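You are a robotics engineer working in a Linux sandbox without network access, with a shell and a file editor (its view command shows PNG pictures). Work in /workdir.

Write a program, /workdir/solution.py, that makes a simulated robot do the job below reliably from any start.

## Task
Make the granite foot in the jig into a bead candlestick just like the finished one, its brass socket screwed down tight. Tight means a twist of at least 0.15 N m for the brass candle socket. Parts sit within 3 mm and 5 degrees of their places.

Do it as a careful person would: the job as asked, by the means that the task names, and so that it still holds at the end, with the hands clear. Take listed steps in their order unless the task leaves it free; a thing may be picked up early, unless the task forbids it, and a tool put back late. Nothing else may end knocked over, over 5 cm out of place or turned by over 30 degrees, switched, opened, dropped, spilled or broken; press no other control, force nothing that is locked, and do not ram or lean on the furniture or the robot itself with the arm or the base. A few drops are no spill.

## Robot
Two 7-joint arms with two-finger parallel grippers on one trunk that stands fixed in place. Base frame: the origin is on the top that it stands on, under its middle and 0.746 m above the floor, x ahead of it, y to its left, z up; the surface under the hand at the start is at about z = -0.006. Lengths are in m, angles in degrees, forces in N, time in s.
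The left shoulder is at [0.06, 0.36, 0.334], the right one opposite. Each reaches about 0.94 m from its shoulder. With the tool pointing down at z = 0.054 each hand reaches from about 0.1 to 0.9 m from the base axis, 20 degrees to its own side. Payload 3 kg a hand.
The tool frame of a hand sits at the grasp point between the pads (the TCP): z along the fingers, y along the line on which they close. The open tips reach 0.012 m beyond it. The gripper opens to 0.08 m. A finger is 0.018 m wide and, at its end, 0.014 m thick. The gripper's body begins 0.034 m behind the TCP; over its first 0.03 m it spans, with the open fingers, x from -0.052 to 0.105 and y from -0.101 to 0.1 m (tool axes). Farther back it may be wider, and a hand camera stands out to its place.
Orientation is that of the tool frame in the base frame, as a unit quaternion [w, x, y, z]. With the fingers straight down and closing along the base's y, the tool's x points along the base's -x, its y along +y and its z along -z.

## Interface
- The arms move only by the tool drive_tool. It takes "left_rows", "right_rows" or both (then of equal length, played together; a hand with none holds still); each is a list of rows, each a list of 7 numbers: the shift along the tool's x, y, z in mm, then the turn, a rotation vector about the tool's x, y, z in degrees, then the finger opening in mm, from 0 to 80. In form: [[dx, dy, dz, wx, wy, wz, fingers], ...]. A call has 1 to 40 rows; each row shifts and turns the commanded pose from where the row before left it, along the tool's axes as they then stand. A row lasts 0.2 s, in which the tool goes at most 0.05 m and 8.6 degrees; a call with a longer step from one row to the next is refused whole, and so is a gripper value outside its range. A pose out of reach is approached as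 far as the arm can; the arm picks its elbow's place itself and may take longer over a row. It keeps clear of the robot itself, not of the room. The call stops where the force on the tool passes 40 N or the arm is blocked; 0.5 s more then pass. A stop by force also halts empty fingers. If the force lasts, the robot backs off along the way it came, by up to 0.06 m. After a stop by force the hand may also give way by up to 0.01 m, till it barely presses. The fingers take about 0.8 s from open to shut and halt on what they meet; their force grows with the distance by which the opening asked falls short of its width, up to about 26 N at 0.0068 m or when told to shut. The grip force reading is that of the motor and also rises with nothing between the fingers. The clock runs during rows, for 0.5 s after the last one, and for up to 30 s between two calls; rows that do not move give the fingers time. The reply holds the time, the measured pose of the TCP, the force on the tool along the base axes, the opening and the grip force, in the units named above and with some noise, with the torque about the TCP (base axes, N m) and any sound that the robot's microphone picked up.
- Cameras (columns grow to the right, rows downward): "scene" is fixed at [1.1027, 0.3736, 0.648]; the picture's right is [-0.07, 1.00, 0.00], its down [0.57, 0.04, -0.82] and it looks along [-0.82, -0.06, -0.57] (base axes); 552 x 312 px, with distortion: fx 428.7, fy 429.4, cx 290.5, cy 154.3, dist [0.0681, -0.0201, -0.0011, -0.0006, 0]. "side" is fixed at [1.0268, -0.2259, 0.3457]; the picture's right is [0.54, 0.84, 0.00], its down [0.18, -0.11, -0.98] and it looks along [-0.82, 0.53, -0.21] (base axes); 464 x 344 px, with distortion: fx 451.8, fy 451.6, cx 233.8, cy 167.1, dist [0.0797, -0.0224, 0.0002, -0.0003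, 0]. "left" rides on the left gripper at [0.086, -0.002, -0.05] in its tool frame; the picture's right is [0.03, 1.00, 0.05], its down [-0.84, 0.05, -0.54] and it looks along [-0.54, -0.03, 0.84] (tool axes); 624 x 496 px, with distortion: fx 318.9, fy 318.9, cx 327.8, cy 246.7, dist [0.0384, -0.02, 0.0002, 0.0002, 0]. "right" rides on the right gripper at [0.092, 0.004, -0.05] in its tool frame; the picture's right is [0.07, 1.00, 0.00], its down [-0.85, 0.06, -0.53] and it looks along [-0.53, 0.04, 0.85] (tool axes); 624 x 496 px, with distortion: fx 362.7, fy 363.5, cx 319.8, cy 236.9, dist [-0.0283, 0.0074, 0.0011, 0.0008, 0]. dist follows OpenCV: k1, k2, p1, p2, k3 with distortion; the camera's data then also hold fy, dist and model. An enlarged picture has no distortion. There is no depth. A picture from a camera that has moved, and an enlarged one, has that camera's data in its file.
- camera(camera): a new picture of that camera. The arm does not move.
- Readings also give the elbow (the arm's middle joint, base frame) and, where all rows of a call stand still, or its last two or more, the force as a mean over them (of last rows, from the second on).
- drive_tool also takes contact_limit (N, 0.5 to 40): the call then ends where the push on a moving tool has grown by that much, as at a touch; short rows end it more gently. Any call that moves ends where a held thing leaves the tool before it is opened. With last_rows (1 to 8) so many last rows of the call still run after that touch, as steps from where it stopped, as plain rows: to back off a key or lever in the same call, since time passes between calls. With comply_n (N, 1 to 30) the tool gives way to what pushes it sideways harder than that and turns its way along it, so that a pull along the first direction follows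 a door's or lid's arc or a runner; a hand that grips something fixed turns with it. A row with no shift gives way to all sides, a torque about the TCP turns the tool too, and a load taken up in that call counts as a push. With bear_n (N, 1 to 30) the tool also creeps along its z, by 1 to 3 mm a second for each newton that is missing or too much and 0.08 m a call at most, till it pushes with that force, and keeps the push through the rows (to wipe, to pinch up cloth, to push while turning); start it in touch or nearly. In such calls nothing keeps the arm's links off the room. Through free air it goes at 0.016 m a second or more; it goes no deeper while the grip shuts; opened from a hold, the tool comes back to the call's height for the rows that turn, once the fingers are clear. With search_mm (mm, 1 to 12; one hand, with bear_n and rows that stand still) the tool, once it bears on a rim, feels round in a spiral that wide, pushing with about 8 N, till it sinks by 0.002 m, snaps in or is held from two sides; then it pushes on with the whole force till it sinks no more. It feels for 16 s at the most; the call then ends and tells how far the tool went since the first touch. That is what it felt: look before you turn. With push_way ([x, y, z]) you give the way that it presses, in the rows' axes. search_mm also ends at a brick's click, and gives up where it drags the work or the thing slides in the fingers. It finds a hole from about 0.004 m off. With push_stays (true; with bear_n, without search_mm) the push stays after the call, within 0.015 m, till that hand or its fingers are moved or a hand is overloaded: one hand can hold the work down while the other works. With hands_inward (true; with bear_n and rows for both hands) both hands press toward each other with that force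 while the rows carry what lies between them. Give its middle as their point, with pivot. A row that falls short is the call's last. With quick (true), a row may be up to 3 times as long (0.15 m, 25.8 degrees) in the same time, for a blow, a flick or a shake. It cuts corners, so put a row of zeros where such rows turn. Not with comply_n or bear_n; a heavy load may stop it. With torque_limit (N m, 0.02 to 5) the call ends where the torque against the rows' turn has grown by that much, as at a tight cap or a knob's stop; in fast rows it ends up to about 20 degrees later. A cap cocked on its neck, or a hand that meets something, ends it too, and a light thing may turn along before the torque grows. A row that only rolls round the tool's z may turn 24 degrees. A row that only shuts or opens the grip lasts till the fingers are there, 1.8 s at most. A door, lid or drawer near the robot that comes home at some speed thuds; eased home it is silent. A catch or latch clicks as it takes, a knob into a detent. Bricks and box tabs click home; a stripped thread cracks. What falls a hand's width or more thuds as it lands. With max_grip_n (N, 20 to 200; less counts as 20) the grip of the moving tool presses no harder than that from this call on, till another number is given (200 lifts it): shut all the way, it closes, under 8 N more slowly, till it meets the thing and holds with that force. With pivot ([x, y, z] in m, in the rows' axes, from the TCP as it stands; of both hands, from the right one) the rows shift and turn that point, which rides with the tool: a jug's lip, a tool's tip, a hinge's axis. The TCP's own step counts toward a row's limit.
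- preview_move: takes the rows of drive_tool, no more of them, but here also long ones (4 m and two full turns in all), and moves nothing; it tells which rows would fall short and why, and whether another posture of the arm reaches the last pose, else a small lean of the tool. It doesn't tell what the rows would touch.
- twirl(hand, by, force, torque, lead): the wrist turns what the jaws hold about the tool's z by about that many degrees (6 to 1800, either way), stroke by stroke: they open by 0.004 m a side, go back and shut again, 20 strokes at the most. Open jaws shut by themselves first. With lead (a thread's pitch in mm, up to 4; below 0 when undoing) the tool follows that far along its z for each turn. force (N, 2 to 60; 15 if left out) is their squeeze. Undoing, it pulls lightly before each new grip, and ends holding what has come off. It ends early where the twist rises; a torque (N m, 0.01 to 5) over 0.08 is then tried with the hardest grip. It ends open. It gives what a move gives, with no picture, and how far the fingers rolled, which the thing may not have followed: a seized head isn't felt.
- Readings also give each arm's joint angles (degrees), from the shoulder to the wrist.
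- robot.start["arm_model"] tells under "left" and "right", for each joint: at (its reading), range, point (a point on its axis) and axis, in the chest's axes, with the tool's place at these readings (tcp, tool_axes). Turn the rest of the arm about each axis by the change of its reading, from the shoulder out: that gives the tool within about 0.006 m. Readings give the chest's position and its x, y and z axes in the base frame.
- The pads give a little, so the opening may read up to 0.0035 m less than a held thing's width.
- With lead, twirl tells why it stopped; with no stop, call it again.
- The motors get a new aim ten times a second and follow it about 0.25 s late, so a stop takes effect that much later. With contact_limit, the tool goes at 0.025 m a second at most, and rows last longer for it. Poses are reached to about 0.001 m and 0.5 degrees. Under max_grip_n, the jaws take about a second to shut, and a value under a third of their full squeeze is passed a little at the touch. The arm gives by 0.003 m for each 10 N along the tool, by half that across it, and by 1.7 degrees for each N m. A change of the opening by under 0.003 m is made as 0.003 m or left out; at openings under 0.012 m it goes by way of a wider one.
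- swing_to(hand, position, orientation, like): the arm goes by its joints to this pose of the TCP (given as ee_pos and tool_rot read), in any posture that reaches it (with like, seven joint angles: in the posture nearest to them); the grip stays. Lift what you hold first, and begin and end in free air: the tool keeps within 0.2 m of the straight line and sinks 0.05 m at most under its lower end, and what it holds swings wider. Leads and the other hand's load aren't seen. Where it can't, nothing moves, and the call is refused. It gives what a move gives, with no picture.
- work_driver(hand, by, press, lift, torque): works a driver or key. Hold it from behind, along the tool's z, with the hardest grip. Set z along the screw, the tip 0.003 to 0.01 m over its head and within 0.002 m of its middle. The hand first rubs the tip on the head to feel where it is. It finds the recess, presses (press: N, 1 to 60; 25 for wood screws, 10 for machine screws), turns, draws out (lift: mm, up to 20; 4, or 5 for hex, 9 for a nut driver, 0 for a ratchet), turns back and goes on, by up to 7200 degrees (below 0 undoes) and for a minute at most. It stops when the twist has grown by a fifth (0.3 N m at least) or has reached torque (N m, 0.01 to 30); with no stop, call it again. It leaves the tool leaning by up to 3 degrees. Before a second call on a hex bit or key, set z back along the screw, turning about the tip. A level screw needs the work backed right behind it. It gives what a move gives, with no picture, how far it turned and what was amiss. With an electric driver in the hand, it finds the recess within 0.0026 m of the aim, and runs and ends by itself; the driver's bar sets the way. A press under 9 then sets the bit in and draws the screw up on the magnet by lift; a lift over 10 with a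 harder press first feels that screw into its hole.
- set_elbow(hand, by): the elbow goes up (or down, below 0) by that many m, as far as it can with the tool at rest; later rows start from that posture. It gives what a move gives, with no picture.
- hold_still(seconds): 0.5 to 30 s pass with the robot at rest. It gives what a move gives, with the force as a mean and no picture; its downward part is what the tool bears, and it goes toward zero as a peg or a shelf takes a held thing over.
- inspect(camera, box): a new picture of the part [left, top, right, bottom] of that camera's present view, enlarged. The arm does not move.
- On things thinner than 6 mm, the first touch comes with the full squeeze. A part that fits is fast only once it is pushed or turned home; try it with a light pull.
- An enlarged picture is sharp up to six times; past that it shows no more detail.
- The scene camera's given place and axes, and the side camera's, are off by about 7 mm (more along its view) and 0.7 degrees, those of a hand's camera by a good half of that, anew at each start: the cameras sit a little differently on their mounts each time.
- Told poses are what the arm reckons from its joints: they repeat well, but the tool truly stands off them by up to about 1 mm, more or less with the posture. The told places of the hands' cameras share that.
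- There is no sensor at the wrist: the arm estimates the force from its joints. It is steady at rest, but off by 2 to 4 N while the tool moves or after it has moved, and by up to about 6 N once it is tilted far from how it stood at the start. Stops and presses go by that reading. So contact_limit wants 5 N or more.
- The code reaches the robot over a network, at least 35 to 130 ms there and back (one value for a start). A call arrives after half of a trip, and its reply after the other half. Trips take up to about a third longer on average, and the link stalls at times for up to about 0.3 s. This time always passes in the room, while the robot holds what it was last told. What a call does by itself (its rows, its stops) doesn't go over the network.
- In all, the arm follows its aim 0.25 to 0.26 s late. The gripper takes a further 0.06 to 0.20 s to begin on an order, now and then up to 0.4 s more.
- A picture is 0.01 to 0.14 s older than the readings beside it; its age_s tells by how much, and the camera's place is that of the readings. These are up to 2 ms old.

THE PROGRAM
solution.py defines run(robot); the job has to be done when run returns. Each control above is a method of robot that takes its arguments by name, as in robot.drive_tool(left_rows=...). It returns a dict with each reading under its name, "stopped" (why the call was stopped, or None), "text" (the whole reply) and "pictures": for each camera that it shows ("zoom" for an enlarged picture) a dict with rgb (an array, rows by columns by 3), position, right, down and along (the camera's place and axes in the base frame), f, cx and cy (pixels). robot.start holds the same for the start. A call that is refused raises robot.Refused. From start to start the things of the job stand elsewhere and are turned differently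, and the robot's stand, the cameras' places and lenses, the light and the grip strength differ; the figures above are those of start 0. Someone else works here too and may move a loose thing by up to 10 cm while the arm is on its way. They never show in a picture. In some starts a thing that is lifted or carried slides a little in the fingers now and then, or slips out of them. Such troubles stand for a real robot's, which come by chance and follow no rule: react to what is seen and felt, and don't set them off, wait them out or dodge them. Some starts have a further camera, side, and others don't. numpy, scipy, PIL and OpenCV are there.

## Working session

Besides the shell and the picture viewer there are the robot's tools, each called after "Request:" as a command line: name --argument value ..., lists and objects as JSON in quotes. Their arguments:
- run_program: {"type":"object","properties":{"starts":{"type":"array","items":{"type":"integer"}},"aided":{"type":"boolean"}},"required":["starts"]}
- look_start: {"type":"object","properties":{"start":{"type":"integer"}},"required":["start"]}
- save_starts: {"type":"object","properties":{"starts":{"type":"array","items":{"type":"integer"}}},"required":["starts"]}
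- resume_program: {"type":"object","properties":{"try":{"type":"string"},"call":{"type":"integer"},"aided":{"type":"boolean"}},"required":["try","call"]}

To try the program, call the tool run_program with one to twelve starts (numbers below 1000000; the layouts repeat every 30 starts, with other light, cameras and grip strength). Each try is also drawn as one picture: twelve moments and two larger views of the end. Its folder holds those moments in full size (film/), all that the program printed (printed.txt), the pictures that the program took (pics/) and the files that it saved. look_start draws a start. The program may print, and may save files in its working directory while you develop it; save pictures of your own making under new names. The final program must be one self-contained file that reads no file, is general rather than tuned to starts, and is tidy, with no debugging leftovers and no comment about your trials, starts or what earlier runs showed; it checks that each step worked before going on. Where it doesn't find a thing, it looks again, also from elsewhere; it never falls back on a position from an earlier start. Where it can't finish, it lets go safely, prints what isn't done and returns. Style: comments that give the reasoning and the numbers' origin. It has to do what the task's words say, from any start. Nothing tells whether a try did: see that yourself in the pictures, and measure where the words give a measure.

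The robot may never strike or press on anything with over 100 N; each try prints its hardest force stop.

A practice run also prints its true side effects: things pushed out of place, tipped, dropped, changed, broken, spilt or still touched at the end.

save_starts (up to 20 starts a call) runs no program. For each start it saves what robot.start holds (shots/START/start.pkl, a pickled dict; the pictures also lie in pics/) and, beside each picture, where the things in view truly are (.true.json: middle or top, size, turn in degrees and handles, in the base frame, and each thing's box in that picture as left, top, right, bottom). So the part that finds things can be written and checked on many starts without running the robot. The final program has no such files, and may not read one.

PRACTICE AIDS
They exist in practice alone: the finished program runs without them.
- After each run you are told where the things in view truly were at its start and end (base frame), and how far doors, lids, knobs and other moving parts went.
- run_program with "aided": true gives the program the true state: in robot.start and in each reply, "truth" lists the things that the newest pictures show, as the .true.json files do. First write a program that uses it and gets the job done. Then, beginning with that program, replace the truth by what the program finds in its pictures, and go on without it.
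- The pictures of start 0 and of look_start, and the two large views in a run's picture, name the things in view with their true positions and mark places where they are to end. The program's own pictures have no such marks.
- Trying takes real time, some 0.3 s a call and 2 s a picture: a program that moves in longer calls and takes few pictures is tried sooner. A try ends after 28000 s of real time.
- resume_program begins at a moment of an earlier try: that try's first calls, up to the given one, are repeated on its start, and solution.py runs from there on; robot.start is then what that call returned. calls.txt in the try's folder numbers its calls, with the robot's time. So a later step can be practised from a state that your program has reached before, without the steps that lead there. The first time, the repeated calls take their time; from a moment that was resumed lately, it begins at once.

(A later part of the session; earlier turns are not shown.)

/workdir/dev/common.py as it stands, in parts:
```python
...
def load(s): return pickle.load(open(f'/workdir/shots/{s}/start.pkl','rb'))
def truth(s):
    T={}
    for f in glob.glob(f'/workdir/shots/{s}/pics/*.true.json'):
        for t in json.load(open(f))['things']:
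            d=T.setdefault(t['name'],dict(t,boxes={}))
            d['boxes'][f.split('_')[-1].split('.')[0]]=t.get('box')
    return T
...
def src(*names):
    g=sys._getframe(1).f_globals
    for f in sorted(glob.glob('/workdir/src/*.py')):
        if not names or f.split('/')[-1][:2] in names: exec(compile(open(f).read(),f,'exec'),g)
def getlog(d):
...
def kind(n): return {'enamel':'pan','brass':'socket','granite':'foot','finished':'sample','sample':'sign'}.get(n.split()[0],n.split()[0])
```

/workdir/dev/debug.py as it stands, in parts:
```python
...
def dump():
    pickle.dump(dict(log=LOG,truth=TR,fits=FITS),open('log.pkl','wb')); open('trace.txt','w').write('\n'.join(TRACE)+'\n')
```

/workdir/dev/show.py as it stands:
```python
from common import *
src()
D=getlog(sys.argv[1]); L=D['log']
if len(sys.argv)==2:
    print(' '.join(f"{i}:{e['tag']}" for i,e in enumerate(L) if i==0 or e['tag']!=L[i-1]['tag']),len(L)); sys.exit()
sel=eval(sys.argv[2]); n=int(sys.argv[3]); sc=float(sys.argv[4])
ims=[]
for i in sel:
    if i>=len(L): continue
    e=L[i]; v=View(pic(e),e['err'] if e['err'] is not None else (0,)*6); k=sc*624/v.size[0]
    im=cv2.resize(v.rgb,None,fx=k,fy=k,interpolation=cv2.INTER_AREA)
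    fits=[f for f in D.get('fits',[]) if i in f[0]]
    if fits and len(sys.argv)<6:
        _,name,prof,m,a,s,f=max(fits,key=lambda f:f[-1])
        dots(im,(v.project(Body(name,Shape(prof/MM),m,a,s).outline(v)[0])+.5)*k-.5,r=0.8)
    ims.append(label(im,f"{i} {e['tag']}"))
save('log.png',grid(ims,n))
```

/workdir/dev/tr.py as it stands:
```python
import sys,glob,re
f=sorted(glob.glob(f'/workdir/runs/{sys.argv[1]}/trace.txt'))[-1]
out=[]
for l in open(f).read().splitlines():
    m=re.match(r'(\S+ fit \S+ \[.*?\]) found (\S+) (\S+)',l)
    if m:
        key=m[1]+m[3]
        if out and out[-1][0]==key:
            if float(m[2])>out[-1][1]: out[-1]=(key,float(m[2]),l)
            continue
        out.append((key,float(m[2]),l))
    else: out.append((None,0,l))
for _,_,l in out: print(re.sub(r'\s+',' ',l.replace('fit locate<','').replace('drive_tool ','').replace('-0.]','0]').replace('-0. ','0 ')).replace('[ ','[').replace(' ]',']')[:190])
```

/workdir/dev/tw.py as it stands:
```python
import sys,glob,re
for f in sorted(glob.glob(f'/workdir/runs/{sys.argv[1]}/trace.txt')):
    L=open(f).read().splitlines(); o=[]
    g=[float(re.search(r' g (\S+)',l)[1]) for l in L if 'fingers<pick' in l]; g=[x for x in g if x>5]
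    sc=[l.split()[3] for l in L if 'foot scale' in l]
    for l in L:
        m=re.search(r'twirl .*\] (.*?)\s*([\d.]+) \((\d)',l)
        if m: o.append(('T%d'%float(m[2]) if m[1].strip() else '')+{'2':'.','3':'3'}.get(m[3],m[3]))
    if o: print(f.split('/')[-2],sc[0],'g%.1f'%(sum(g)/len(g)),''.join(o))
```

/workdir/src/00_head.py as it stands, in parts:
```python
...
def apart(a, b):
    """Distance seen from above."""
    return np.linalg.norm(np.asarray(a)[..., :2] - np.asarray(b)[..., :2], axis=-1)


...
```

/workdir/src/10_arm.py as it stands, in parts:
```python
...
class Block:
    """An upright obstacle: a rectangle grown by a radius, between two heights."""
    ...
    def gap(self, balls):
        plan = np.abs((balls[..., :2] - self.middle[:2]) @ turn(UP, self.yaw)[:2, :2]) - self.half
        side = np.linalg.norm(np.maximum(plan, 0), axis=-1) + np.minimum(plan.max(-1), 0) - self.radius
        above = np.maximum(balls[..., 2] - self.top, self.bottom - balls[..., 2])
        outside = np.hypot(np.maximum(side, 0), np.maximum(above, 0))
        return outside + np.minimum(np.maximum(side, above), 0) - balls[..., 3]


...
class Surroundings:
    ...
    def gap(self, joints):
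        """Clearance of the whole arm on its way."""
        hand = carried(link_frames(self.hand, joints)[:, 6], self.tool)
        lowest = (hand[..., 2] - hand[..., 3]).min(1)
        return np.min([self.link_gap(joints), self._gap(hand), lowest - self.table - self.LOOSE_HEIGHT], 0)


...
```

Request:
run_program --starts '[30,55,43,31,33,35,36,37,38,40,42,44]' --aided true

```text
start 30: the program ran to its end; ended at 646 s after 344 calls; force stops 0; side effects: none; picture: runs/025_start30/film.png
truly, at the start (base frame, m): teal clay bead middle [0.192, 0.188, 0.008], turned 170.0 degrees; cream clay bead middle [0.317, 0.585, 0.004], turned 0.0 degrees; red clay bead middle [0.42, 0.464, 0.009], turned 79.0 degrees; yellow clay bead middle [0.409, 0.684, 0.006], turned 34.0 degrees; blue clay bead middle [0.455, 0.231, 0.006], turned 123.0 degrees; enamel drip pan middle [0.39, 0.615, 0.0], turned 54.0 degrees; brass candle socket middle [0.376, 0.386, 0.009], turned 82.0 degrees; finished candlestick middle [0.55, 0.485, 0.085], turned -102.0 degrees; granite foot middle [0.29, 0.421, 0.082], turned -91.0 degrees; sample sign middle [0.559, 0.644, 0.015], turned -76.0 degrees; letter o block middle [0.383, -0.135, 0.006], turned -86.0 degrees; green clay bead middle [0.22, 0.556, 0.009], turned -110.0 degrees; letter d block middle [0.475, -0.205, 0.006], turned -100.0 degrees; letter y block middle [0.308, -0.134, 0.006], turned -91.0 degrees; purple clay bead middle [0.253, 0.708, 0.008], turned -86.0 degrees; letter s block middle [0.377, -0.22, 0.007], turned -92.0 degrees
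truly, at the end (base frame, m): teal clay bead middle [0.29, 0.421, 0.043], turned -125.0 degrees; cream clay bead middle [0.291, 0.421, 0.066], turned -15.0 degrees; red clay bead middle [0.29, 0.421, 0.09], turned -13.0 degrees; yellow clay bead middle [0.29, 0.422, 0.116], turned 20.0 degrees; blue clay bead middle [0.291, 0.422, 0.138], turned 154.0 degrees; enamel drip pan middle [0.29, 0.421, 0.155], turned 37.0 degrees; brass candle socket middle [0.291, 0.421, 0.176], turned -43.0 degrees
The pan part slipped out of the fingers.
Trying again, because could not get into place to screw the socket down: no posture is clear.
Trying again, because could not get into place to screw the socket down: no posture is clear.
Trying again, because could not get into place to screw the socket down: no posture is clear.
Trying again, because could not get into place to screw the socket down: no posture is clear.
Stopped because could not get into place to screw the socket down: no posture is clear. Not done: tightening.
real 1625 cpu 256 646/144

start 55: the program ran to its end; ended at 605 s after 328 calls; force stops 0; side effects: none; picture: runs/025_start55/film.png
truly, at the start (base frame, m): teal clay bead middle [0.345, -0.012, 0.01], turned -130.0 degrees; cream clay bead middle [0.075, -0.202, 0.007], turned 3.0 degrees; red clay bead middle [0.272, 0.184, 0.012], turned 179.0 degrees; yellow clay bead middle [0.054, -0.064, 0.008], turned 119.0 degrees; blue clay bead middle [0.286, 0.114, 0.008], turned -159.0 degrees; enamel drip pan middle [0.269, -0.195, 0.002], turned -71.0 degrees; brass candle socket middle [0.164, -0.243, 0.012], turned 137.0 degrees; letter y block middle [0.564, 0.363, 0.007], turned 59.0 degrees; letter e block middle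 [0.629, 0.324, 0.007], turned 52.0 degrees; letter d block middle [0.704, 0.321, 0.008], turned 88.0 degrees; letter o block middle [0.523, 0.43, 0.007], turned 50.0 degrees; letter h block middle [0.63, 0.434, 0.007], turned 56.0 degrees; letter s block middle [0.571, 0.479, 0.009], turned 44.0 degrees; letter a block middle [0.687, 0.471, 0.008], turned 55.0 degrees
truly, at the end (base frame, m): teal clay bead middle [0.201, -0.034, 0.048], turned -106.0 degrees; cream clay bead middle [0.202, -0.034, 0.072], turned 20.0 degrees; red clay bead middle [0.202, -0.034, 0.098], turned 142.0 degrees; yellow clay bead middle [0.201, -0.033, 0.126], turned 158.0 degrees; blue clay bead middle [0.202, -0.033, 0.149], turned -140.0 degrees; enamel drip pan middle [0.2, -0.034, 0.167], turned -86.0 degrees; brass candle socket middle [0.48, -0.073, 0.011], turned 174.0 degrees; granite foot middle [0.201, -0.034, 0.089], turned 45.0 degrees; green clay bead middle [0.134, -0.145, 0.012], turned 37.0 degrees
Setback: the socket part is not seen clearly in the hand.
Setback: the socket part is not seen clearly in the hand.
Setback: the socket part is not seen clearly in the hand.
Setback: the socket part is not seen clearly in the hand.
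Setback: the socket part is not seen clearly in the hand.
Setback: the socket part is not seen clearly in the hand.
Setback: the socket part is not seen clearly in the hand.
Setback: the socket part is not seen clearly in the hand.
Setback: the socket part is not seen clearly in the hand.
Stopped because the socket part would not go on. Not done: socket, tightening.
real 1587 cpu 244 605/144

start 43: the program ran to its end; ended at 1202 s after 660 calls; force stops 2, the hardest at 56 N; side effects: none; picture: runs/025_start43/film.png
truly, at the start (base frame, m): teal clay bead middle [0.202, 0.092, 0.011], turned -74.0 degrees; cream clay bead middle [0.128, -0.123, 0.008], turned -26.0 degrees; red clay bead middle [0.392, 0.088, 0.012], turned 13.0 degrees; yellow clay bead middle [0.082, 0.068, 0.009], turned -143.0 degrees; blue clay bead middle [0.082, 0.158, 0.009], turned -18.0 degrees; enamel drip pan middle [0.188, -0.276, 0.004], turned -72.0 degrees; brass candle socket middle [0.241, -0.138, 0.012], turned -133.0 degrees; purple clay bead middle [0.374, -0.253, 0.011], turned -166.0 degrees; green clay bead middle [0.338, -0.093, 0.012], turned 178.0 degrees
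truly, at the end (base frame, m): teal clay bead middle [0.178, -0.043, 0.044], turned -85.0 degrees; cream clay bead middle [0.178, -0.043, 0.066], turned -34.0 degrees; red clay bead middle [0.178, -0.043, 0.089], turned 34.0 degrees; yellow clay bead middle [0.178, -0.043, 0.113], turned -145.0 degrees; blue clay bead middle [0.178, -0.043, 0.134], turned 75.0 degrees; enamel drip pan middle [0.178, -0.043, 0.149], turned -90.0 degrees; brass candle socket middle [0.178, -0.043, 0.165], turned 162.0 degrees
Setback: the yellow part is no longer where it was seen.
The pan part slipped out of the fingers.
The candlestick is built and its socket is tight.
real 2360 cpu 423 1201/310

start 31: the program ran to its end; ended at 672 s after 373 calls; force stops 0; side effects: none; picture: runs/025_start31/film.png
truly, at the start (base frame, m): teal clay bead middle [0.392, 0.459, 0.007], turned -63.0 degrees; cream clay bead middle [0.493, 0.277, 0.004], turned 41.0 degrees; red clay bead middle [0.372, 0.29, 0.008], turned 174.0 degrees; yellow clay bead middle [0.343, 0.749, 0.005], turned -111.0 degrees; blue clay bead middle [0.299, 0.208, 0.005], turned 7.0 degrees; enamel drip pan middle [0.426, 0.591, 0.0], turned -23.0 degrees; brass candle socket middle [0.197, 0.288, 0.008], turned -73.0 degrees; finished candlestick middle [0.585, 0.478, 0.081], turned -68.0 degrees; sample sign middle [0.515, 0.658, 0.014], turned -128.0 degrees; granite foot middle [0.268, 0.405, 0.078], turned -92.0 degrees; letter o block middle [0.403, -0.139, 0.016], turned -78.0 degrees; green clay bead middle [0.175, 0.549, 0.008], turned -52.0 degrees; purple clay bead middle [0.228, 0.714, 0.007], turned -80.0 degrees; letter d block middle [0.446, -0.233, 0.007], turned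 -77.0 degrees; letter s block middle [0.362, -0.23, 0.017], turned -97.0 degrees; letter y block middle [0.272, -0.127, 0.007], turned -104.0 degrees
truly, at the end (base frame, m): teal clay bead middle [0.269, 0.404, 0.04], turned -1.0 degrees; cream clay bead middle [0.269, 0.405, 0.062], turned 46.0 degrees; red clay bead middle [0.269, 0.405, 0.086], turned 161.0 degrees; yellow clay bead middle [0.269, 0.405, 0.11], turned -100.0 degrees; blue clay bead middle [0.269, 0.405, 0.132], turned 43.0 degrees; enamel drip pan middle [0.269, 0.405, 0.147], turned 98.0 degrees; brass candle socket middle [0.269, 0.405, 0.167], turned -55.0 degrees
Trying again, because could not get into place to screw the socket down: no posture is clear.
Trying again, because could not get into place to screw the socket down: no posture is clear.
Trying again, because could not get into place to screw the socket down: no posture is clear.
Trying again, because could not get into place to screw the socket down: no posture is clear.
Stopped because could not get into place to screw the socket down: no posture is clear. Not done: tightening.
real 1542 cpu 237 671/148

start 33: the program ran to its end; ended at 857 s after 420 calls; force stops 0; side effects: none; picture: runs/025_start33/film.png
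truly, at the start (base frame, m): teal clay bead middle [0.232, -0.205, 0.008], turned -136.0 degrees; cream clay bead middle [0.375, -0.387, 0.005], turned -88.0 degrees; red clay bead middle [0.164, -0.233, 0.01], turned 174.0 degrees; yellow clay bead middle [0.189, -0.087, 0.006], turned -2.0 degrees; blue clay bead middle [0.29, -0.394, 0.006], turned 116.0 degrees; enamel drip pan middle [0.493, -0.236, 0.001], turned 29.0 degrees; brass candle socket middle [0.375, -0.18, 0.01], turned 132.0 degrees; finished candlestick middle [0.389, -0.535, 0.083], turned 161.0 degrees; sample sign middle [0.281, -0.57, 0.014], turned 117.0 degrees; granite foot middle [0.325, -0.268, 0.081], turned 136.0 degrees; green clay bead middle [0.463, -0.306, 0.01], turned 86.0 degrees; purple clay bead middle [0.546, -0.484, 0.008], turned 106.0 degrees
truly, at the end (base frame, m): teal clay bead middle [0.325, -0.268, 0.043], turned 172.0 degrees; cream clay bead middle [0.325, -0.268, 0.065], turned -72.0 degrees; red clay bead middle [0.325, -0.268, 0.089], turned 119.0 degrees; yellow clay bead middle [0.324, -0.268, 0.114], turned 8.0 degrees; blue clay bead middle [0.324, -0.268, 0.136], turned 159.0 degrees; enamel drip pan middle [0.324, -0.268, 0.152], turned 45.0 degrees; brass candle socket middle [0.325, -0.268, 0.168], turned -82.0 degrees
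Setback: the socket part has tipped in the fingers.
Setback: the socket part has tipped in the fingers.
The candlestick is built and its socket is tight.
real 1993 cpu 282 857/157

start 35: the program ran to its end; ended at 894 s after 412 calls; force stops 0; side effects: none; picture: runs/025_start35/film.png
truly, at the start (base frame, m): teal clay bead middle [0.339, -0.428, 0.006], turned 91.0 degrees; cream clay bead middle [0.318, -0.337, 0.003], turned 48.0 degrees; red clay bead middle [0.604, -0.156, 0.008], turned 114.0 degrees; yellow clay bead middle [0.234, -0.289, 0.004], turned 27.0 degrees; blue clay bead middle [0.221, -0.191, 0.004], turned -14.0 degrees; enamel drip pan middle [0.432, -0.056, -0.001], turned 94.0 degrees; brass candle socket middle [0.266, -0.174, 0.007], turned 141.0 degrees; finished candlestick middle [0.492, -0.491, 0.083], turned 180.0 degrees; sample sign middle [0.399, -0.536, 0.011], turned 126.0 degrees; green clay bead middle [0.549, -0.318, 0.008], turned 148.0 degrees; purple clay bead middle [0.655, -0.391, 0.006], turned 125.0 degrees; granite foot middle [0.401, -0.248, 0.08], turned 142.0 degrees
truly, at the end (base frame, m): teal clay bead middle [0.401, -0.248, 0.041], turned 58.0 degrees; cream clay bead middle [0.401, -0.248, 0.064], turned 72.0 degrees; red clay bead middle [0.401, -0.248, 0.088], turned 162.0 degrees; yellow clay bead middle [0.401, -0.248, 0.113], turned 85.0 degrees; blue clay bead middle [0.401, -0.248, 0.135], turned -16.0 degrees; enamel drip pan middle [0.401, -0.248, 0.151], turned 160.0 degrees; brass candle socket middle [0.401, -0.248, 0.167], turned -139.0 degrees
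Setback: the yellow part is no longer where it was seen.
The candlestick is built and its socket is tight.
real 1985 cpu 263 893/145

start 36: the program ran to its end; ended at 797 s after 377 calls; force stops 0; side effects: none; picture: runs/025_start36/film.png
truly, at the start (base frame, m): teal clay bead middle [0.361, 0.251, 0.003], turned 38.0 degrees; cream clay bead middle [0.306, -0.253, 0.001], turned -27.0 degrees; red clay bead middle [0.34, 0.082, 0.005], turned -59.0 degrees; yellow clay bead middle [0.338, -0.093, 0.002], turned -80.0 degrees; blue clay bead middle [0.271, -0.198, 0.002], turned 89.0 degrees; enamel drip pan middle [0.094, -0.066, -0.004], turned -102.0 degrees; brass candle socket middle [0.279, 0.076, 0.005], turned -122.0 degrees; finished candlestick middle [0.54, -0.068, 0.085], turned -111.0 degrees; swift leaflet middle [0.562, 0.534, 0.134], turned 174.0 degrees; sample sign middle [0.526, 0.144, 0.01], turned -61.0 degrees; granite foot middle [0.231, -0.047, 0.072], turned -96.0 degrees
truly, at the end (base frame, m): teal clay bead middle [0.231, -0.047, 0.036], turned 54.0 degrees; cream clay bead middle [0.231, -0.047, 0.057], turned -84.0 degrees; red clay bead middle [0.231, -0.047, 0.08], turned -69.0 degrees; yellow clay bead middle [0.232, -0.047, 0.104], turned -97.0 degrees; blue clay bead middle [0.232, -0.047, 0.124], turned 78.0 degrees; enamel drip pan middle [0.232, -0.047, 0.14], turned -134.0 degrees; brass candle socket middle [0.231, -0.047, 0.155], turned -131.0 degrees
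The candlestick is built and its socket is tight.
real 1835 cpu 247 796/145

start 37: the program did not end by itself; ended at 55 s after 50 calls; force stops 0; side effects: none; picture: runs/025_start37/film.png
truly, at the start (base frame, m): teal clay bead middle [0.293, 0.085, 0.004], turned -38.0 degrees; cream clay bead middle [0.156, 0.103, 0.001], turned -21.0 degrees; red clay bead middle [0.474, -0.134, 0.005], turned -127.0 degrees; yellow clay bead middle [0.473, 0.077, 0.002], turned -8.0 degrees; blue clay bead middle [0.409, -0.18, 0.002], turned 76.0 degrees; enamel drip pan middle [0.318, 0.204, -0.004], turned 122.0 degrees; brass candle socket middle [0.115, -0.106, 0.005], turned 21.0 degrees; finished candlestick middle [0.558, -0.048, 0.085], turned -77.0 degrees; sample sign middle [0.571, 0.211, 0.011], turned -46.0 degrees; granite foot middle [0.283, -0.047, 0.08], turned -87.0 degrees; letter o block middle [0.424, -0.603, 0.002], turned -72.0 degrees; letter y block middle [0.337, -0.6, 0.003], turned -87.0 degrees; letter e block middle [0.247, -0.605, 0.002], turned -68.0 degrees; letter d block middle [0.536, -0.643, 0.003], turned -92.0 degrees
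truly, at the end (base frame, m): teal clay bead middle [0.293, 0.085, 0.004], turned -38.0 degrees; cream clay bead middle [0.156, 0.103, 0.001], turned -21.0 degrees; red clay bead middle [0.474, -0.134, 0.005], turned -127.0 degrees; yellow clay bead middle [0.473, 0.077, 0.002], turned -8.0 degrees; blue clay bead middle [0.409, -0.18, 0.002], turned 76.0 degrees; enamel drip pan middle [0.318, 0.204, -0.004], turned 122.0 degrees; brass candle socket middle [0.115, -0.106, 0.005], turned 21.0 degrees

start 38: the program ran to its end; ended at 1407 s after 431 calls; force stops 0; side effects: none; picture: runs/025_start38/film.png
truly, at the start (base frame, m): teal clay bead middle [0.116, -0.237, 0.005], turned -2.0 degrees; cream clay bead middle [0.343, -0.219, 0.002], turned 137.0 degrees; red clay bead middle [0.25, -0.207, 0.007], turned 116.0 degrees; yellow clay bead middle [0.451, -0.276, 0.003], turned 120.0 degrees; blue clay bead middle [0.322, 0.037, 0.003], turned 82.0 degrees; enamel drip pan middle [0.177, 0.195, -0.002], turned 20.0 degrees; brass candle socket middle [0.304, -0.189, 0.006], turned 67.0 degrees; finished candlestick middle [0.516, -0.041, 0.085], turned -56.0 degrees; letter o block middle [0.369, -0.622, 0.009], turned 45.0 degrees; sample sign middle [0.569, 0.149, 0.012], turned -102.0 degrees; letter y block middle [0.265, -0.64, 0.003], turned -93.0 degrees; letter s block middle [0.337, -0.713, 0.012], turned -94.0 degrees; letter d block middle [0.454, -0.724, 0.003], turned -140.0 degrees; letter e block middle [0.192, -0.595, 0.004], turned -75.0 degrees; letter h block middle [0.262, -0.709, 0.003], turned -98.0 degrees; letter a block middle [0.236, -0.794, 0.004], turned -53.0 degrees
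truly, at the end (base frame, m): teal clay bead middle [0.268, -0.085, 0.041], turned -4.0 degrees; cream clay bead middle [0.267, -0.085, 0.064], turned 167.0 degrees; red clay bead middle [0.267, -0.085, 0.089], turned -141.0 degrees; yellow clay bead middle [0.268, -0.084, 0.115], turned 13.0 degrees; blue clay bead middle [0.267, -0.084, 0.137], turned 109.0 degrees; enamel drip pan middle [0.268, -0.084, 0.154], turned 88.0 degrees; brass candle socket middle [0.267, -0.085, 0.17], turned -125.0 degrees
Setback: the teal part is no longer where it was seen.
The candlestick is built and its socket is tight.
real 2233 cpu 276 1406/142

start 40: the program ran to its end; ended at 1441 s after 467 calls; force stops 0; side effects: none; picture: runs/025_start40/film.png
truly, at the start (base frame, m): teal clay bead middle [0.387, -0.461, 0.011], turned -170.0 degrees; cream clay bead middle [0.542, -0.349, 0.008], turned -78.0 degrees; red clay bead middle [0.248, -0.321, 0.013], turned -157.0 degrees; yellow clay bead middle [0.209, -0.257, 0.009], turned 42.0 degrees; blue clay bead middle [0.282, -0.381, 0.009], turned -134.0 degrees; enamel drip pan middle [0.432, -0.11, 0.003], turned 21.0 degrees; brass candle socket middle [0.307, -0.174, 0.012], turned -172.0 degrees; sample sign middle [0.306, -0.55, 0.018], turned -157.0 degrees; finished candlestick middle [0.178, -0.474, 0.091], turned 160.0 degrees; purple clay bead middle [0.621, -0.475, 0.011], turned 136.0 degrees; green clay bead middle [0.526, -0.284, 0.013], turned 180.0 degrees; granite foot middle [0.359, -0.262, 0.088], turned 137.0 degrees
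truly, at the end (base frame, m): teal clay bead middle [0.36, -0.262, 0.047], turned -121.0 degrees; cream clay bead middle [0.36, -0.262, 0.071], turned -25.0 degrees; red clay bead middle [0.359, -0.262, 0.096], turned -134.0 degrees; yellow clay bead middle [0.36, -0.262, 0.122], turned 146.0 degrees; blue clay bead middle [0.36, -0.262, 0.145], turned -120.0 degrees; enamel drip pan middle [0.36, -0.262, 0.162], turned 3.0 degrees; brass candle socket middle [0.359, -0.262, 0.178], turned -8.0 degrees
Setback: the teal part is no longer where it was seen.
The candlestick is built and its socket is tight.
real 2264 cpu 270 1440/156

start 42: the program ran to its end; ended at 892 s after 397 calls; force stops 0; side effects: none; picture: runs/025_start42/film.png
truly, at the start (base frame, m): teal clay bead middle [0.341, 0.046, 0.007], turned -133.0 degrees; cream clay bead middle [0.202, 0.344, 0.004], turned 139.0 degrees; red clay bead middle [0.312, 0.238, 0.009], turned -95.0 degrees; yellow clay bead middle [0.325, 0.379, 0.005], turned 146.0 degrees; blue clay bead middle [0.252, 0.015, 0.005], turned -168.0 degrees; enamel drip pan middle [0.482, 0.29, 0.0], turned -2.0 degrees; brass candle socket middle [0.352, 0.139, 0.009], turned 47.0 degrees; purple clay bead middle [0.442, 0.404, 0.007], turned -100.0 degrees; finished candlestick middle [0.468, 0.04, 0.094], turned -109.0 degrees; sample sign middle [0.534, 0.234, 0.012], turned -150.0 degrees; green clay bead middle [0.267, 0.338, 0.009], turned -107.0 degrees; swift leaflet middle [0.819, 0.45, 0.134], turned 144.0 degrees
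truly, at the end (base frame, m): teal clay bead middle [0.194, 0.176, 0.043], turned -73.0 degrees; cream clay bead middle [0.194, 0.175, 0.066], turned 163.0 degrees; red clay bead middle [0.193, 0.176, 0.091], turned -63.0 degrees; yellow clay bead middle [0.193, 0.175, 0.117], turned -133.0 degrees; blue clay bead middle [0.193, 0.175, 0.139], turned 132.0 degrees; enamel drip pan middle [0.193, 0.175, 0.156], turned 81.0 degrees; brass candle socket middle [0.194, 0.175, 0.172], turned -50.0 degrees
The candlestick is built and its socket is tight.
real 1937 cpu 241 891/139

start 44: the program ran to its end; ended at 1205 s after 375 calls; force stops 0; side effects: none; picture: runs/025_start44/film.png
truly, at the start (base frame, m): teal clay bead middle [0.481, -0.306, 0.005], turned -159.0 degrees; cream clay bead middle [0.238, -0.163, 0.002], turned -132.0 degrees; red clay bead middle [0.315, -0.107, 0.006], turned -154.0 degrees; yellow clay bead middle [0.239, -0.241, 0.003], turned -27.0 degrees; blue clay bead middle [0.631, -0.178, 0.003], turned 153.0 degrees; enamel drip pan middle [0.626, -0.44, -0.002], turned 97.0 degrees; brass candle socket middle [0.572, -0.345, 0.006], turned -40.0 degrees; finished candlestick middle [0.249, -0.446, 0.084], turned 145.0 degrees; green clay bead middle [0.53, -0.261, 0.006], turned 145.0 degrees; sample sign middle [0.404, -0.558, 0.012], turned 163.0 degrees; granite foot middle [0.399, -0.198, 0.076], turned 142.0 degrees; purple clay bead middle [0.668, -0.365, 0.005], turned 160.0 degrees
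truly, at the end (base frame, m): teal clay bead middle [0.399, -0.197, 0.038], turned -62.0 degrees; cream clay bead middle [0.4, -0.198, 0.061], turned -136.0 degrees; red clay bead middle [0.399, -0.197, 0.084], turned -171.0 degrees; yellow clay bead middle [0.4, -0.198, 0.108], turned -62.0 degrees; blue clay bead middle [0.399, -0.197, 0.13], turned 123.0 degrees; enamel drip pan middle [0.399, -0.197, 0.145], turned 72.0 degrees; brass candle socket middle [0.399, -0.198, 0.161], turned 83.0 degrees
The candlestick is built and its socket is tight.
real 2031 cpu 237 1205/140
```

```bash
cd /workdir; ls runs/025_start37; cat runs/025_start37/printed.txt | tail -5; tail -5 runs/025_start37/calls.txt; echo; python dev/tw.py '025*'; echo; python dev/tr.py 025_start43 | grep -E "!!|stopped|thud|blocked" | grep -v "feel<put_on_rod" | cut -c1-220 | head -20; echo; python dev/tr.py 025_start55 | grep -A16 "== added pan" | cut -c1-190; python dev/tr.py 025_start55 | tail -22 | head -8| cut -c1-190
```

```text
calls.txt
film
film.png
pics
printed.txt
solution.py
46 53.5 s inspect
47 53.6 s inspect
48 55.0 s drive_tool
49 55.0 s inspect
50 55.1 s inspect

025_start33 0.980 g18.6 ............T863T18.
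025_start35 0.984 g17.6 ...............T1083T11.
025_start36 0.920 g19.1 ..............T1083T2.
025_start38 1.014 g18.1 .................T1.T9.
025_start40 1.028 g22.0 ................T1083T2.
025_start42 1.010 g18.6 .................T2.T2.
025_start43 0.944 g18.2 .............T2.T11.
025_start44 0.951 g18.6 .............T42.T11.

670/259 !! go<pick could not get into place to grip the yellow part: no posture is clear
698/260 !! pick<add the yellow part is no longer where it was seen
744/267 swing_to swing<travel at [564.7 -429.7 298.8] w 37.1 g 0.1 F [-0.6, 1.0, -0.3] stopped (right hand): the force on the tool passed its limit at 56 N ( 
744/267 !! swing<travel the right arm was stopped on its way: stopped (right hand): the force on the tool passed its limit at 56 N (the readings are from after the stop); the commanded pose 
746/267 swing_to swing<travel at [579.9 -340.1 296.2] w 37.1 g 0.0 F [0.7, 0.9, -2.4] stopped (right hand): the force on the tool passed its limit at 46 N ( 
746/267 !! swing<travel the right arm was stopped on its way: stopped (right hand): the force on the tool passed its limit at 46 N (the readings are from after the stop); the commanded pose 
926/293 !! missed swing left [-10. 2. 2. 109. -10. 59. -110.] now [-25. 2. 17. 109. -10. 59. -110.]

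558/128 == added pan
564/128 went look down left cost 0.8 tilt 33 120 [70. -5. 9. 136. -30. 20. -134.] gap 43.6 
564/133 confirm [132] found 0.54 socket at [164.7 -243. 11.1] axis [0.73 -0.68 0] s 1.068 err [0.7 0 -0.9]
564/133 scan True
564/133 clutter 0
577/133 !! call<swing swing_to was refused: it found no way there; nothing moved
577/133 !! missed swing left [80. 32. 0 113. 0. 35. -53.] now [65. -9. 3. 136. -27. 28. -124.]
577/133 !! travel<travel the left arm would not swing there
580/133 went grip the socket part left cost 10.6 tilt -12 False [86. 31. -6. 117. 28. 27. -77.] gap 21.9 
582/133 fingers<pick at [164.8 -243.3 80.9] w 51.8 g 0.1 F [0.5, 0.8, 0.1] 
582/134 confirm [133] found 0.61 socket at [163.6 -243.9 11.1] axis [0.74 -0.68 0.01] s 1.082 err [-0.4 -0.9 -0.9]
587/134 feel<pick at [163.6 -243.1 15.] w 51.8 g 0.1 F [-0.2, -0.7, 0.6] 
589/134 fingers<pick at [163.6 -243. 14.9] w 39.4 g 17.1 F [-0.3, -0.6, 0.6] 
592/135 look_at_held [134] found 0.08 socket at [165.1 -240.5 73.1] axis [0.78 -0.62 0.11] s 1.082 err [-1.9 1.5 10.1]
592/135 !! look_at_held<put_down the socket part is not seen clearly in the hand
592/136 look_at_held [135] found 0.07 socket at [166.3 -242.1 73.] axis [0.75 -0.65 0.07] s 1.081 err [-0.7 -0.1 10.]
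592/136 !! look_at_held<put_down the socket part is not seen clearly in the hand
589/134 fingers<pick at [163.6 -243. 14.9] w 39.4 g 17.1 F [-0.3, -0.6, 0.6] 
592/135 look_at_held [134] found 0.08 socket at [165.1 -240.5 73.1] axis [0.78 -0.62 0.11] s 1.082 err [-1.9 1.5 10.1]
592/135 !! look_at_held<put_down the socket part is not seen clearly in the hand
592/136 look_at_held [135] found 0.07 socket at [166.3 -242.1 73.] axis [0.75 -0.65 0.07] s 1.081 err [-0.7 -0.1 10.]
592/136 !! look_at_held<put_down the socket part is not seen clearly in the hand
592/137 look_at_held [136] found 0.07 socket at [164.9 -240.2 73.7] axis [0.73 -0.68 0.01] s 1.082 err [-2.1 1.8 10.7]
592/137 !! look_at_held<put_down the socket part is not seen clearly in the hand
592/138 look_at_held [137] found 0.08 socket at [165.1 -240.5 73.3] axis [0.77 -0.63 0.08] s 1.082 err [-1.9 1.5 10.3]
```

```bash
cd /workdir && python dev/show.py 025_start55 "[133,134]" 2 0.8; python dev/tr.py 025_start43 | awk -F/ '$1>=340 && $1<=760' | grep -vE "confirm.*found 0.[012]" | grep -E "went|!!|added|yellow|swing" | cut -c1-170 | tail -42; python - <<'E'
import sys; sys.path.insert(0,'dev')
from common import *
D=getlog('025_start43')
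for k,t in D['truth'].items():
    if 'bead' not in k: print(k,t['centre'],t['size'],t['yaw'])
E
```

```text
406/102 is_seated [101] found 0.00 yellow at [178.4 -41.9 113.9] axis [0 0 1.] s 0.944 err [0.4 0.1 0.9]
408/102 went look from the side right cost 0.3 tilt -12 240 [56. -10. 11. 141. 3. 61. -176.] gap 45.0 
409/103 went look from the side right cost 0.3 tilt -12 180 [52. -21. 2. 153. 12. 56. -134.] gap 45.0 
409/104 is_seated [102, 103] found 0.70 yellow at [179.6 -41.9 114.3] axis [0 0 1.] s 0.944 err [1.6 0.1 1.3]
409/104 colour yellow 0.29
416/104 went look down right cost 0.8 tilt 33 0 [60. -11. 10. 134. 34. 73. 55.] gap 45.0 
428/114 went look down right cost 0.3 tilt 33 0 [53. -24. -2. 123. 25. 101. 52.] gap 45.0 
428/121 confirm [120] found 0.41 yellow at [518.4 122.4 9.5] axis [0.52 0.61 0.59] s 0.944 err [340.4 164.4 -103.5]
443/124 went look down right cost 0.2 tilt 33 0 [51. -15. 1. 115. 26. 100. 52.] gap 45.0 
461/134 went look down right cost 0.4 tilt 33 30 [24. -49. -2. 138. -6. 124. -8.] gap 45.0 
477/143 went look down right cost 0.8 tilt 33 0 [91. -69. 2. 154. 35. 93. 94.] gap 37.3 
477/149 confirm [148] found 0.52 yellow at [-410.8 -140.3 11.2] axis [-0.11 0.99 -0.05] s 0.944 err [-588.8 -98.3 -101.8]
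477/151 confirm [150] found 0.40 yellow at [237.9 -21.3 18.] axis [0.4 0.68 0.62] s 0.946 err [59.9 20.7 -95.]
498/152 went look down left cost 1.0 tilt 33 120 [-145. -75. -18. 147. -43. 131. -47.] gap 45.0 
520/162 went look down right cost 1.0 tilt 33 210 [30. -14. 5. 126. -3. 36. -173.] gap 45.0 
541/171 went look down left cost 0.8 tilt 33 90 [-40. -63. 1. 148. 29. 114. 58.] gap 45.0 
560/180 went look down right cost 0.8 tilt 33 180 [-2. -36. 0. 144. 1. 39. -182.] gap 45.0 
577/188 went look down left cost 0.8 tilt 33 180 [-2. -32. -2. 142. 2. 37. -185.] gap 45.0 
577/193 confirm [192] found 0.48 yellow at [250.5 -124.5 9.5] axis [0.3 -0.58 0.76] s 0.942 err [72.5 -82.5 -103.5]
594/197 went look down right cost 0.4 tilt 33 270 [-72. -7. -1. 105. 10. 114. 19.] gap 45.0 
605/206 went look down right cost 0.3 tilt 33 240 [-112. -13. -4. 110. 1. 115. 4.] gap 45.0 
617/215 went look down left cost 0.4 tilt 33 60 [-67. -10. 5. 108. 0 115. -2.] gap 45.0 
628/224 went look down left cost 0.3 tilt 33 90 [-107. -20. 1. 119. -9. 113. -17.] gap 45.0 
642/233 went look down right cost 0.7 tilt 33 120 [-34. -16. 2. 125. -21. 42. -140.] gap 45.0 
642/238 confirm [237] found 0.51 yellow at [920.9 -849.3 9.5] axis [0.36 -0.69 0.63] s 0.945 err [742.9 -807.3 -103.5]
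656/240 went look down left cost 0.7 tilt 33 240 [-35. -15. 0. 126. -21. 40. -143.] gap 45.0 
670/249 went look down left cost 1.0 tilt 33 330 [67. -22. 5. 143. 23. 85. 34.] gap 45.0 
670/258 confirm [257] found 0.33 yellow at [518.6 205.5 9.5] axis [0.47 0.53 0.71] s 0.945 err [340.6 247.5 -103.5]
670/259 !! go<pick could not get into place to grip the yellow part: no posture is clear
697/259 went grip the yellow part left cost 1.8 tilt -24 True [12. 22. 2. 131. 30. 44. -143.] gap 45.0 
698/260 !! pick<add the yellow part is no longer where it was seen
702/260 went look from the side left cost 1.0 tilt -12 165 [66. -5. -5. 137. 10. 57. -140.] gap 45.0 
704/261 went look from the side left cost 0.8 tilt -12 105 [60. 5. 12. 125. -2. 63. -182.] gap 45.0 
704/262 is_seated [260, 261] found 0.71 yellow at [179.2 -42.3 114.2] axis [0 0 1.] s 0.944 err [1.2 -0.3 1.2]
704/262 colour yellow 0.61
704/262 == added yellow
711/262 went look down left cost 0.7 tilt 33 270 [91. -35. 0. 152. 1. 96. 1.] gap 26.5 
744/267 swing_to swing<travel at [564.7 -429.7 298.8] w 37.1 g 0.1 F [-0.6, 1.0, -0.3] stopped (right hand): the force on the tool passed its limit at 56 N ( 
744/267 !! swing<travel the right arm was stopped on its way: stopped (right hand): the force on the tool passed its limit at 56 N (the readings are from after the stop);
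746/267 swing_to swing<travel at [579.9 -340.1 296.2] w 37.1 g 0.0 F [0.7, 0.9, -2.4] stopped (right hand): the force on the tool passed its limit at 46 N ( 
746/267 !! swing<travel the right arm was stopped on its way: stopped (right hand): the force on the tool passed its limit at 46 N (the readings are from after the stop);
752/267 went grip the blue part right cost 2.0 tilt 24 True [51. 25. 35. 138. 36. 13. 82.] gap 18.0 
enamel drip pan [0.188, -0.276, 0.004] [0.053, 0.053, 0.01] -72.0
brass candle socket [0.241, -0.138, 0.012] [0.027, 0.027, 0.035] -133.0
swift leaflet [0.464, -0.648, 0.142] [0.454, 0.208, 0.287] 49.0
granite foot [0.178, -0.043, 0.081] [0.068, 0.068, 0.148] 139.0
finished candlestick [0.042, -0.157, 0.091] [0.078, 0.078, 0.185] 149.0
sample sign [0.198, -0.417, 0.019] [0.095, 0.03, 0.04] 111.0
letter e block [-0.159, 0.328, 0.011] [0.03, 0.043, 0.025] 101.0
letter y block [-0.242, 0.291, 0.01] [0.039, 0.044, 0.024] 144.0
letter o block [-0.31, 0.235, 0.01] [0.035, 0.042, 0.022] 135.0
letter d block [-0.232, 0.452, 0.01] [0.036, 0.044, 0.023] 92.0
letter h block [-0.308, 0.359, 0.011] [0.034, 0.043, 0.024] 121.0
```

View /workdir/view/log.png

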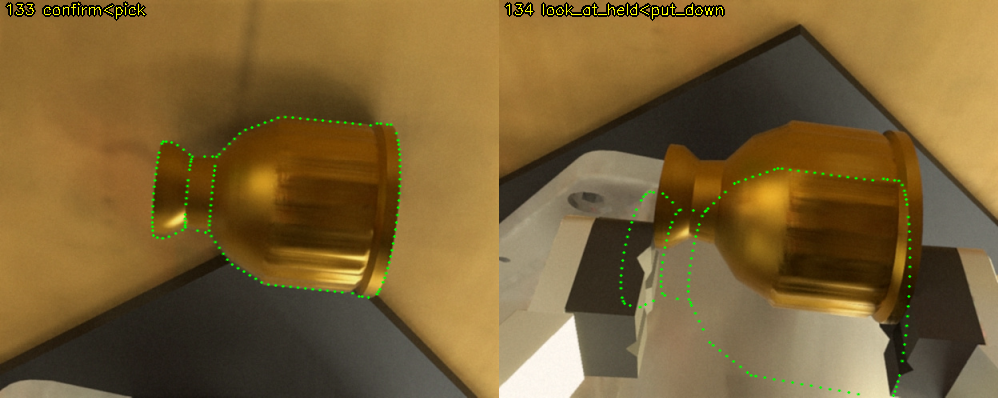

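View /workdir/runs/025_start43/film.png

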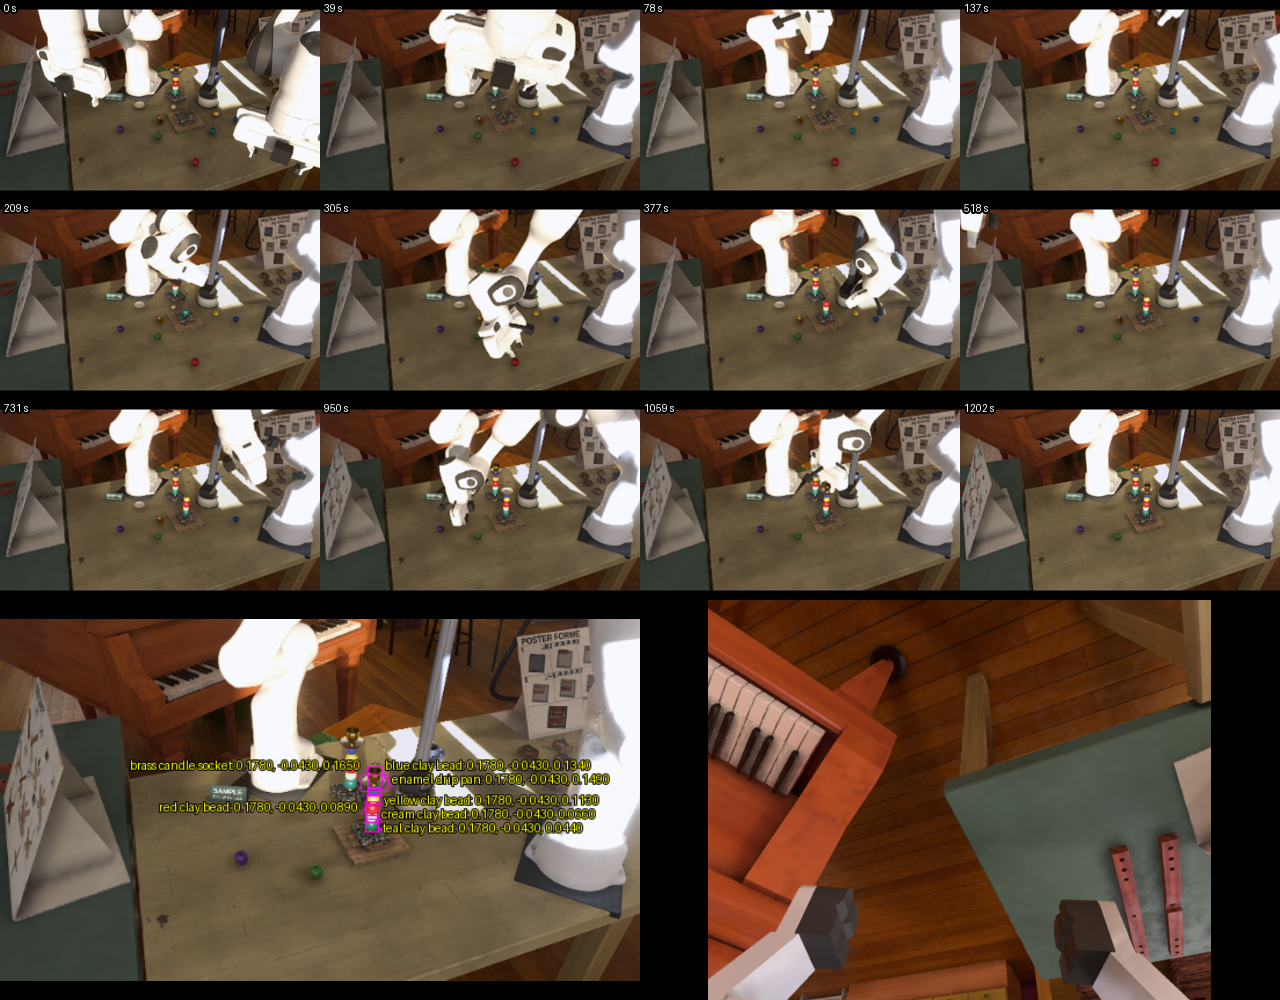

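```bash
cd /workdir && python dev/show.py 025_start43 "[101,102,103,120,148,150,192,237]" 4 0.5; cd dev; cat > t.py <<'E'
from common import *
src()
np.set_printoptions(suppress=True,legacy='1.25',linewidth=200)
A={}
for s in range(30):
    T={kind(k) if kind(k) in ('foot','sample') else k:t for k,t in truth(s).items()}; A[s,'shot']=T
for run in sorted(glob.glob('/workdir/runs/0[12]*_start*')):
    run=run.split('/')[-1]
    if run<'017': continue
    try: D=getlog(run)
    except Exception: continue
    A[int(run[9:])%30,run]={kind(k) if kind(k) in ('foot','sample') else k:t for k,t in D['truth'].items()}
pickle.dump(A,open('truths.pkl','wb'))
X=json.load(open('extra.json'))
for s in range(30):
    T={}
    for (l,r),t in A.items():
        if l==s: T.update(t)
    if 'foot' not in T: print(s,'no foot'); continue
    f=np.array(T['foot']['centre']); o=[]
    for k,t in T.items():
        top=t['centre'][2]+t['size'][2]/2
        if top>0.045 and k not in('foot','sample'):
            o.append('%s d%.2f top%.2f'%(k[:12],Block(np.array(t['centre']),1,0,np.array(t['size'][:2])/2,t['yaw']).gap(np.r_[f,0]),top))
    print(s,f[:2],'far %.2f'%max(apart(t['centre'],f) for k,t in T.items() if 'bead' in k or 'pan' in k or 'socket' in k),*o)
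E
python t.py
```

```text
0 [0.29  0.421] far 0.29 swift leafle d0.53 top0.25
1 [0.268 0.405] far 0.35 swift leafle d0.55 top0.27
2 [0.219 0.027] far 0.25 swift leafle d0.54 top0.24
3 [ 0.325 -0.268] far 0.31 swift leafle d0.56 top0.25
4 [ 0.148 -0.008] far 0.33 swift leafle d0.51 top0.27
5 [ 0.401 -0.248] far 0.29 swift leafle d0.54 top0.26
6 [ 0.231 -0.047] far 0.33 swift leafle d0.51 top0.28
7 [ 0.283 -0.047] far 0.26
8 [ 0.266 -0.084] far 0.29 swift leafle d0.64 top0.24
9 [ 0.407 -0.179] far 0.29
10 [ 0.359 -0.262] far 0.34 swift leafle d0.57 top0.25
11 [0.223 0.001] far 0.32 swift leafle d0.52 top0.27
12 [0.193 0.175] far 0.34 swift leafle d0.50 top0.27
13 [ 0.178 -0.043] far 0.29 swift leafle d0.51 top0.29
14 [ 0.399 -0.198] far 0.33 swift leafle d0.57 top0.24
15 [0.224 0.461] far 0.21
16 no foot
17 [0.312 0.495] far 0.30
18 [0.217 0.034] far 0.36 swift leafle d0.55 top0.27
19 [ 0.352 -0.299] far 0.35
20 [ 0.281 -0.013] far 0.30 swift leafle d0.57 top0.26
21 [ 0.208 -0.042] far 0.33 swift leafle d0.59 top0.26
22 [ 0.358 -0.251] far 0.33
23 no foot
24 [ 0.216 -0.049] far 0.22
25 [ 0.201 -0.034] far 0.27
26 [ 0.281 -0.007] far 0.23
27 [ 0.358 -0.179] far 0.30
28 [ 0.424 -0.243] far 0.26
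29 [0.251 0.031] far 0.31 swift leafle d0.51 top0.28
```

View /workdir/view/log.png

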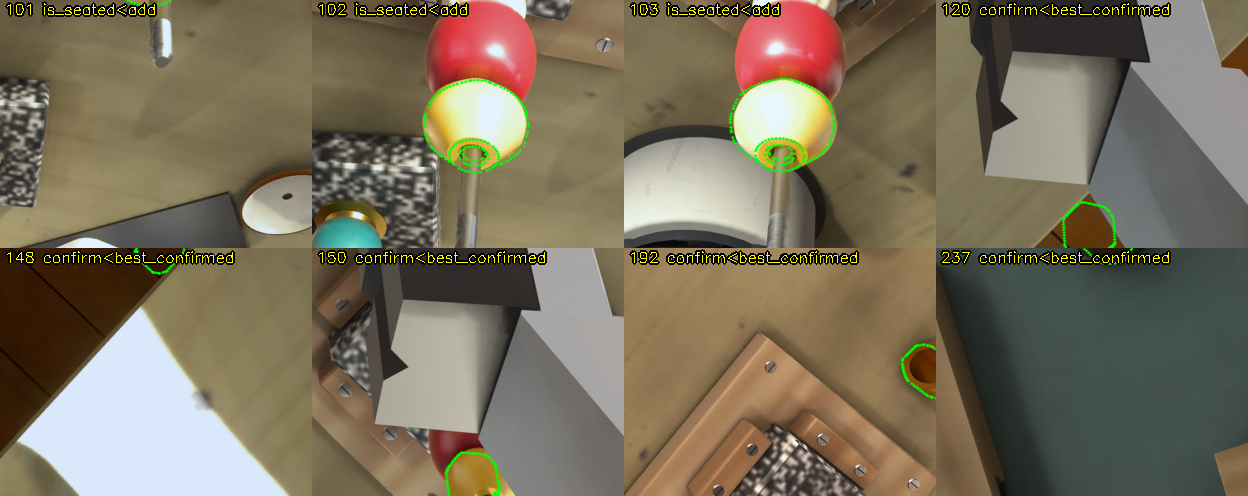

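```bash
cd /workdir/dev && cat fake.py && grep -n "seen_radius\|seen_middle" ../src/*.py *.py | cut -c1-170
```

```text
from common import *
import time
src()
np.set_printoptions(suppress=True,linewidth=200)
def layout(s):
    T={kind(n):t for n,t in truth(s).items() if any(w in n for w in ('clay bead','drip pan','candle','granite foot','sample sign'))}
    try: T={**json.load(open('/workdir/dev/extra.json')).get(str(s),{}),**T}
    except FileNotFoundError: pass
    return T
def builder(s):
    T=layout(s); st=load(s)
    if 'foot' not in T: return None,T
    class R:
        start=st
        def camera(self,camera): return st
    B=Builder(R()); b=B.bench; f=T['foot']; b.scale=sc=f['size'][2]/0.1573
    for h in HANDS: st[h+'_joint angles']=RESTING.copy()
    b.table=f['foot_top_z'][0]-PLATE_HEIGHT*sc
    b.post=Body('post',POST,at_height(f['centre'],f['foot_top_z'][1]-POST.height*sc/2),UP,sc); b.jig_yaw=f['yaw']
    S=T.get('sample',dict(centre=[2,2,0],foot_top_z=[0,.18])); b.sample=Body('sample',CROWN,at_height(S['centre'],S['foot_top_z'][1]-0.02),UP,1)
    b.middle,b.seen_radius=b.post.middle,WORK_RADIUS
    for n in SHAPES:
        if n in T: b.loose[n]=Body(n,SHAPES[n],np.array(T[n]['centre']),UP if n!='socket' else -heading(T[n]['yaw']),sc)
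    return B,T
def tilt(o): R=o.poses[-1][1]; return round(np.degrees(np.arctan2(R[2,0],-R[2,2])))
if __name__=='__main__':
  for s in eval(sys.argv[1]):
    B,T=builder(s)
    if not B: print(s,'no foot'); continue
    out=[];t0=time.time()
    for n in 'teal cream red yellow blue pan socket'.split():
        o=next(B.rig.workable(B.grip_options(B.bench.loose[n],NO_BALLS),afresh=True),None)
        out.append(n[:3]+(':NONE' if o is None else ':%s%d%s %.1f'%(o.hand[0],tilt(o),('' if o.detail else 'FETCH')+'/'*int(apart(o.poses[0][0],o.poses[-1][0])>.01)+'^'*int(o.above>0),o.cost)+(str(o.joints.round().astype(int)).replace('  ',' ') if o and (abs(o.joints[2])>50 or abs(o.joints[4])>90 or joint_room(o.joints)<10) else '')))
        B.bench.stack.append(B.seated(n)); B.bench.loose.pop(n)
    print(s,*out,'%.0fs'%(time.time()-t0),flush=True)
../src/10_arm.py:196:    seen_middle: np.ndarray
../src/10_arm.py:197:    seen_radius: float
../src/10_arm.py:203:        inside = self.seen_radius - np.linalg.norm(balls[..., :2] - self.seen_middle[:2], axis=-1)
../src/50_bench.py:23:        self.seen_radius = -1.0     # nothing is surveyed yet, so the arms stay high
../src/50_bench.py:42:        if self.seen_radius < 0:
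../src/50_bench.py:64:        if self.seen_radius < 0:
../src/50_bench.py:75:                            balls, self.table, self.middle, self.seen_radius)
../src/50_bench.py:194:                self.middle, self.seen_radius = self.post.middle, WORK_RADIUS
../src/50_bench.py:299:                        self.seen_radius = max(self.seen_radius, apart(body.middle, self.middle) + 0.2)
collect2.py:11:        b.seen_radius=0.55; Bench.blocks=lambda s,w=None:[Block(b.post.middle,0.18,0.02),Block(b.middle,0.045,0.6),Block(b.sample.middle,0.21,0.04)]
fake.py:21:    b.middle,b.seen_radius=b.post.middle,WORK_RADIUS
rrt.py:5:    if not seen: b.seen_radius=-1
```

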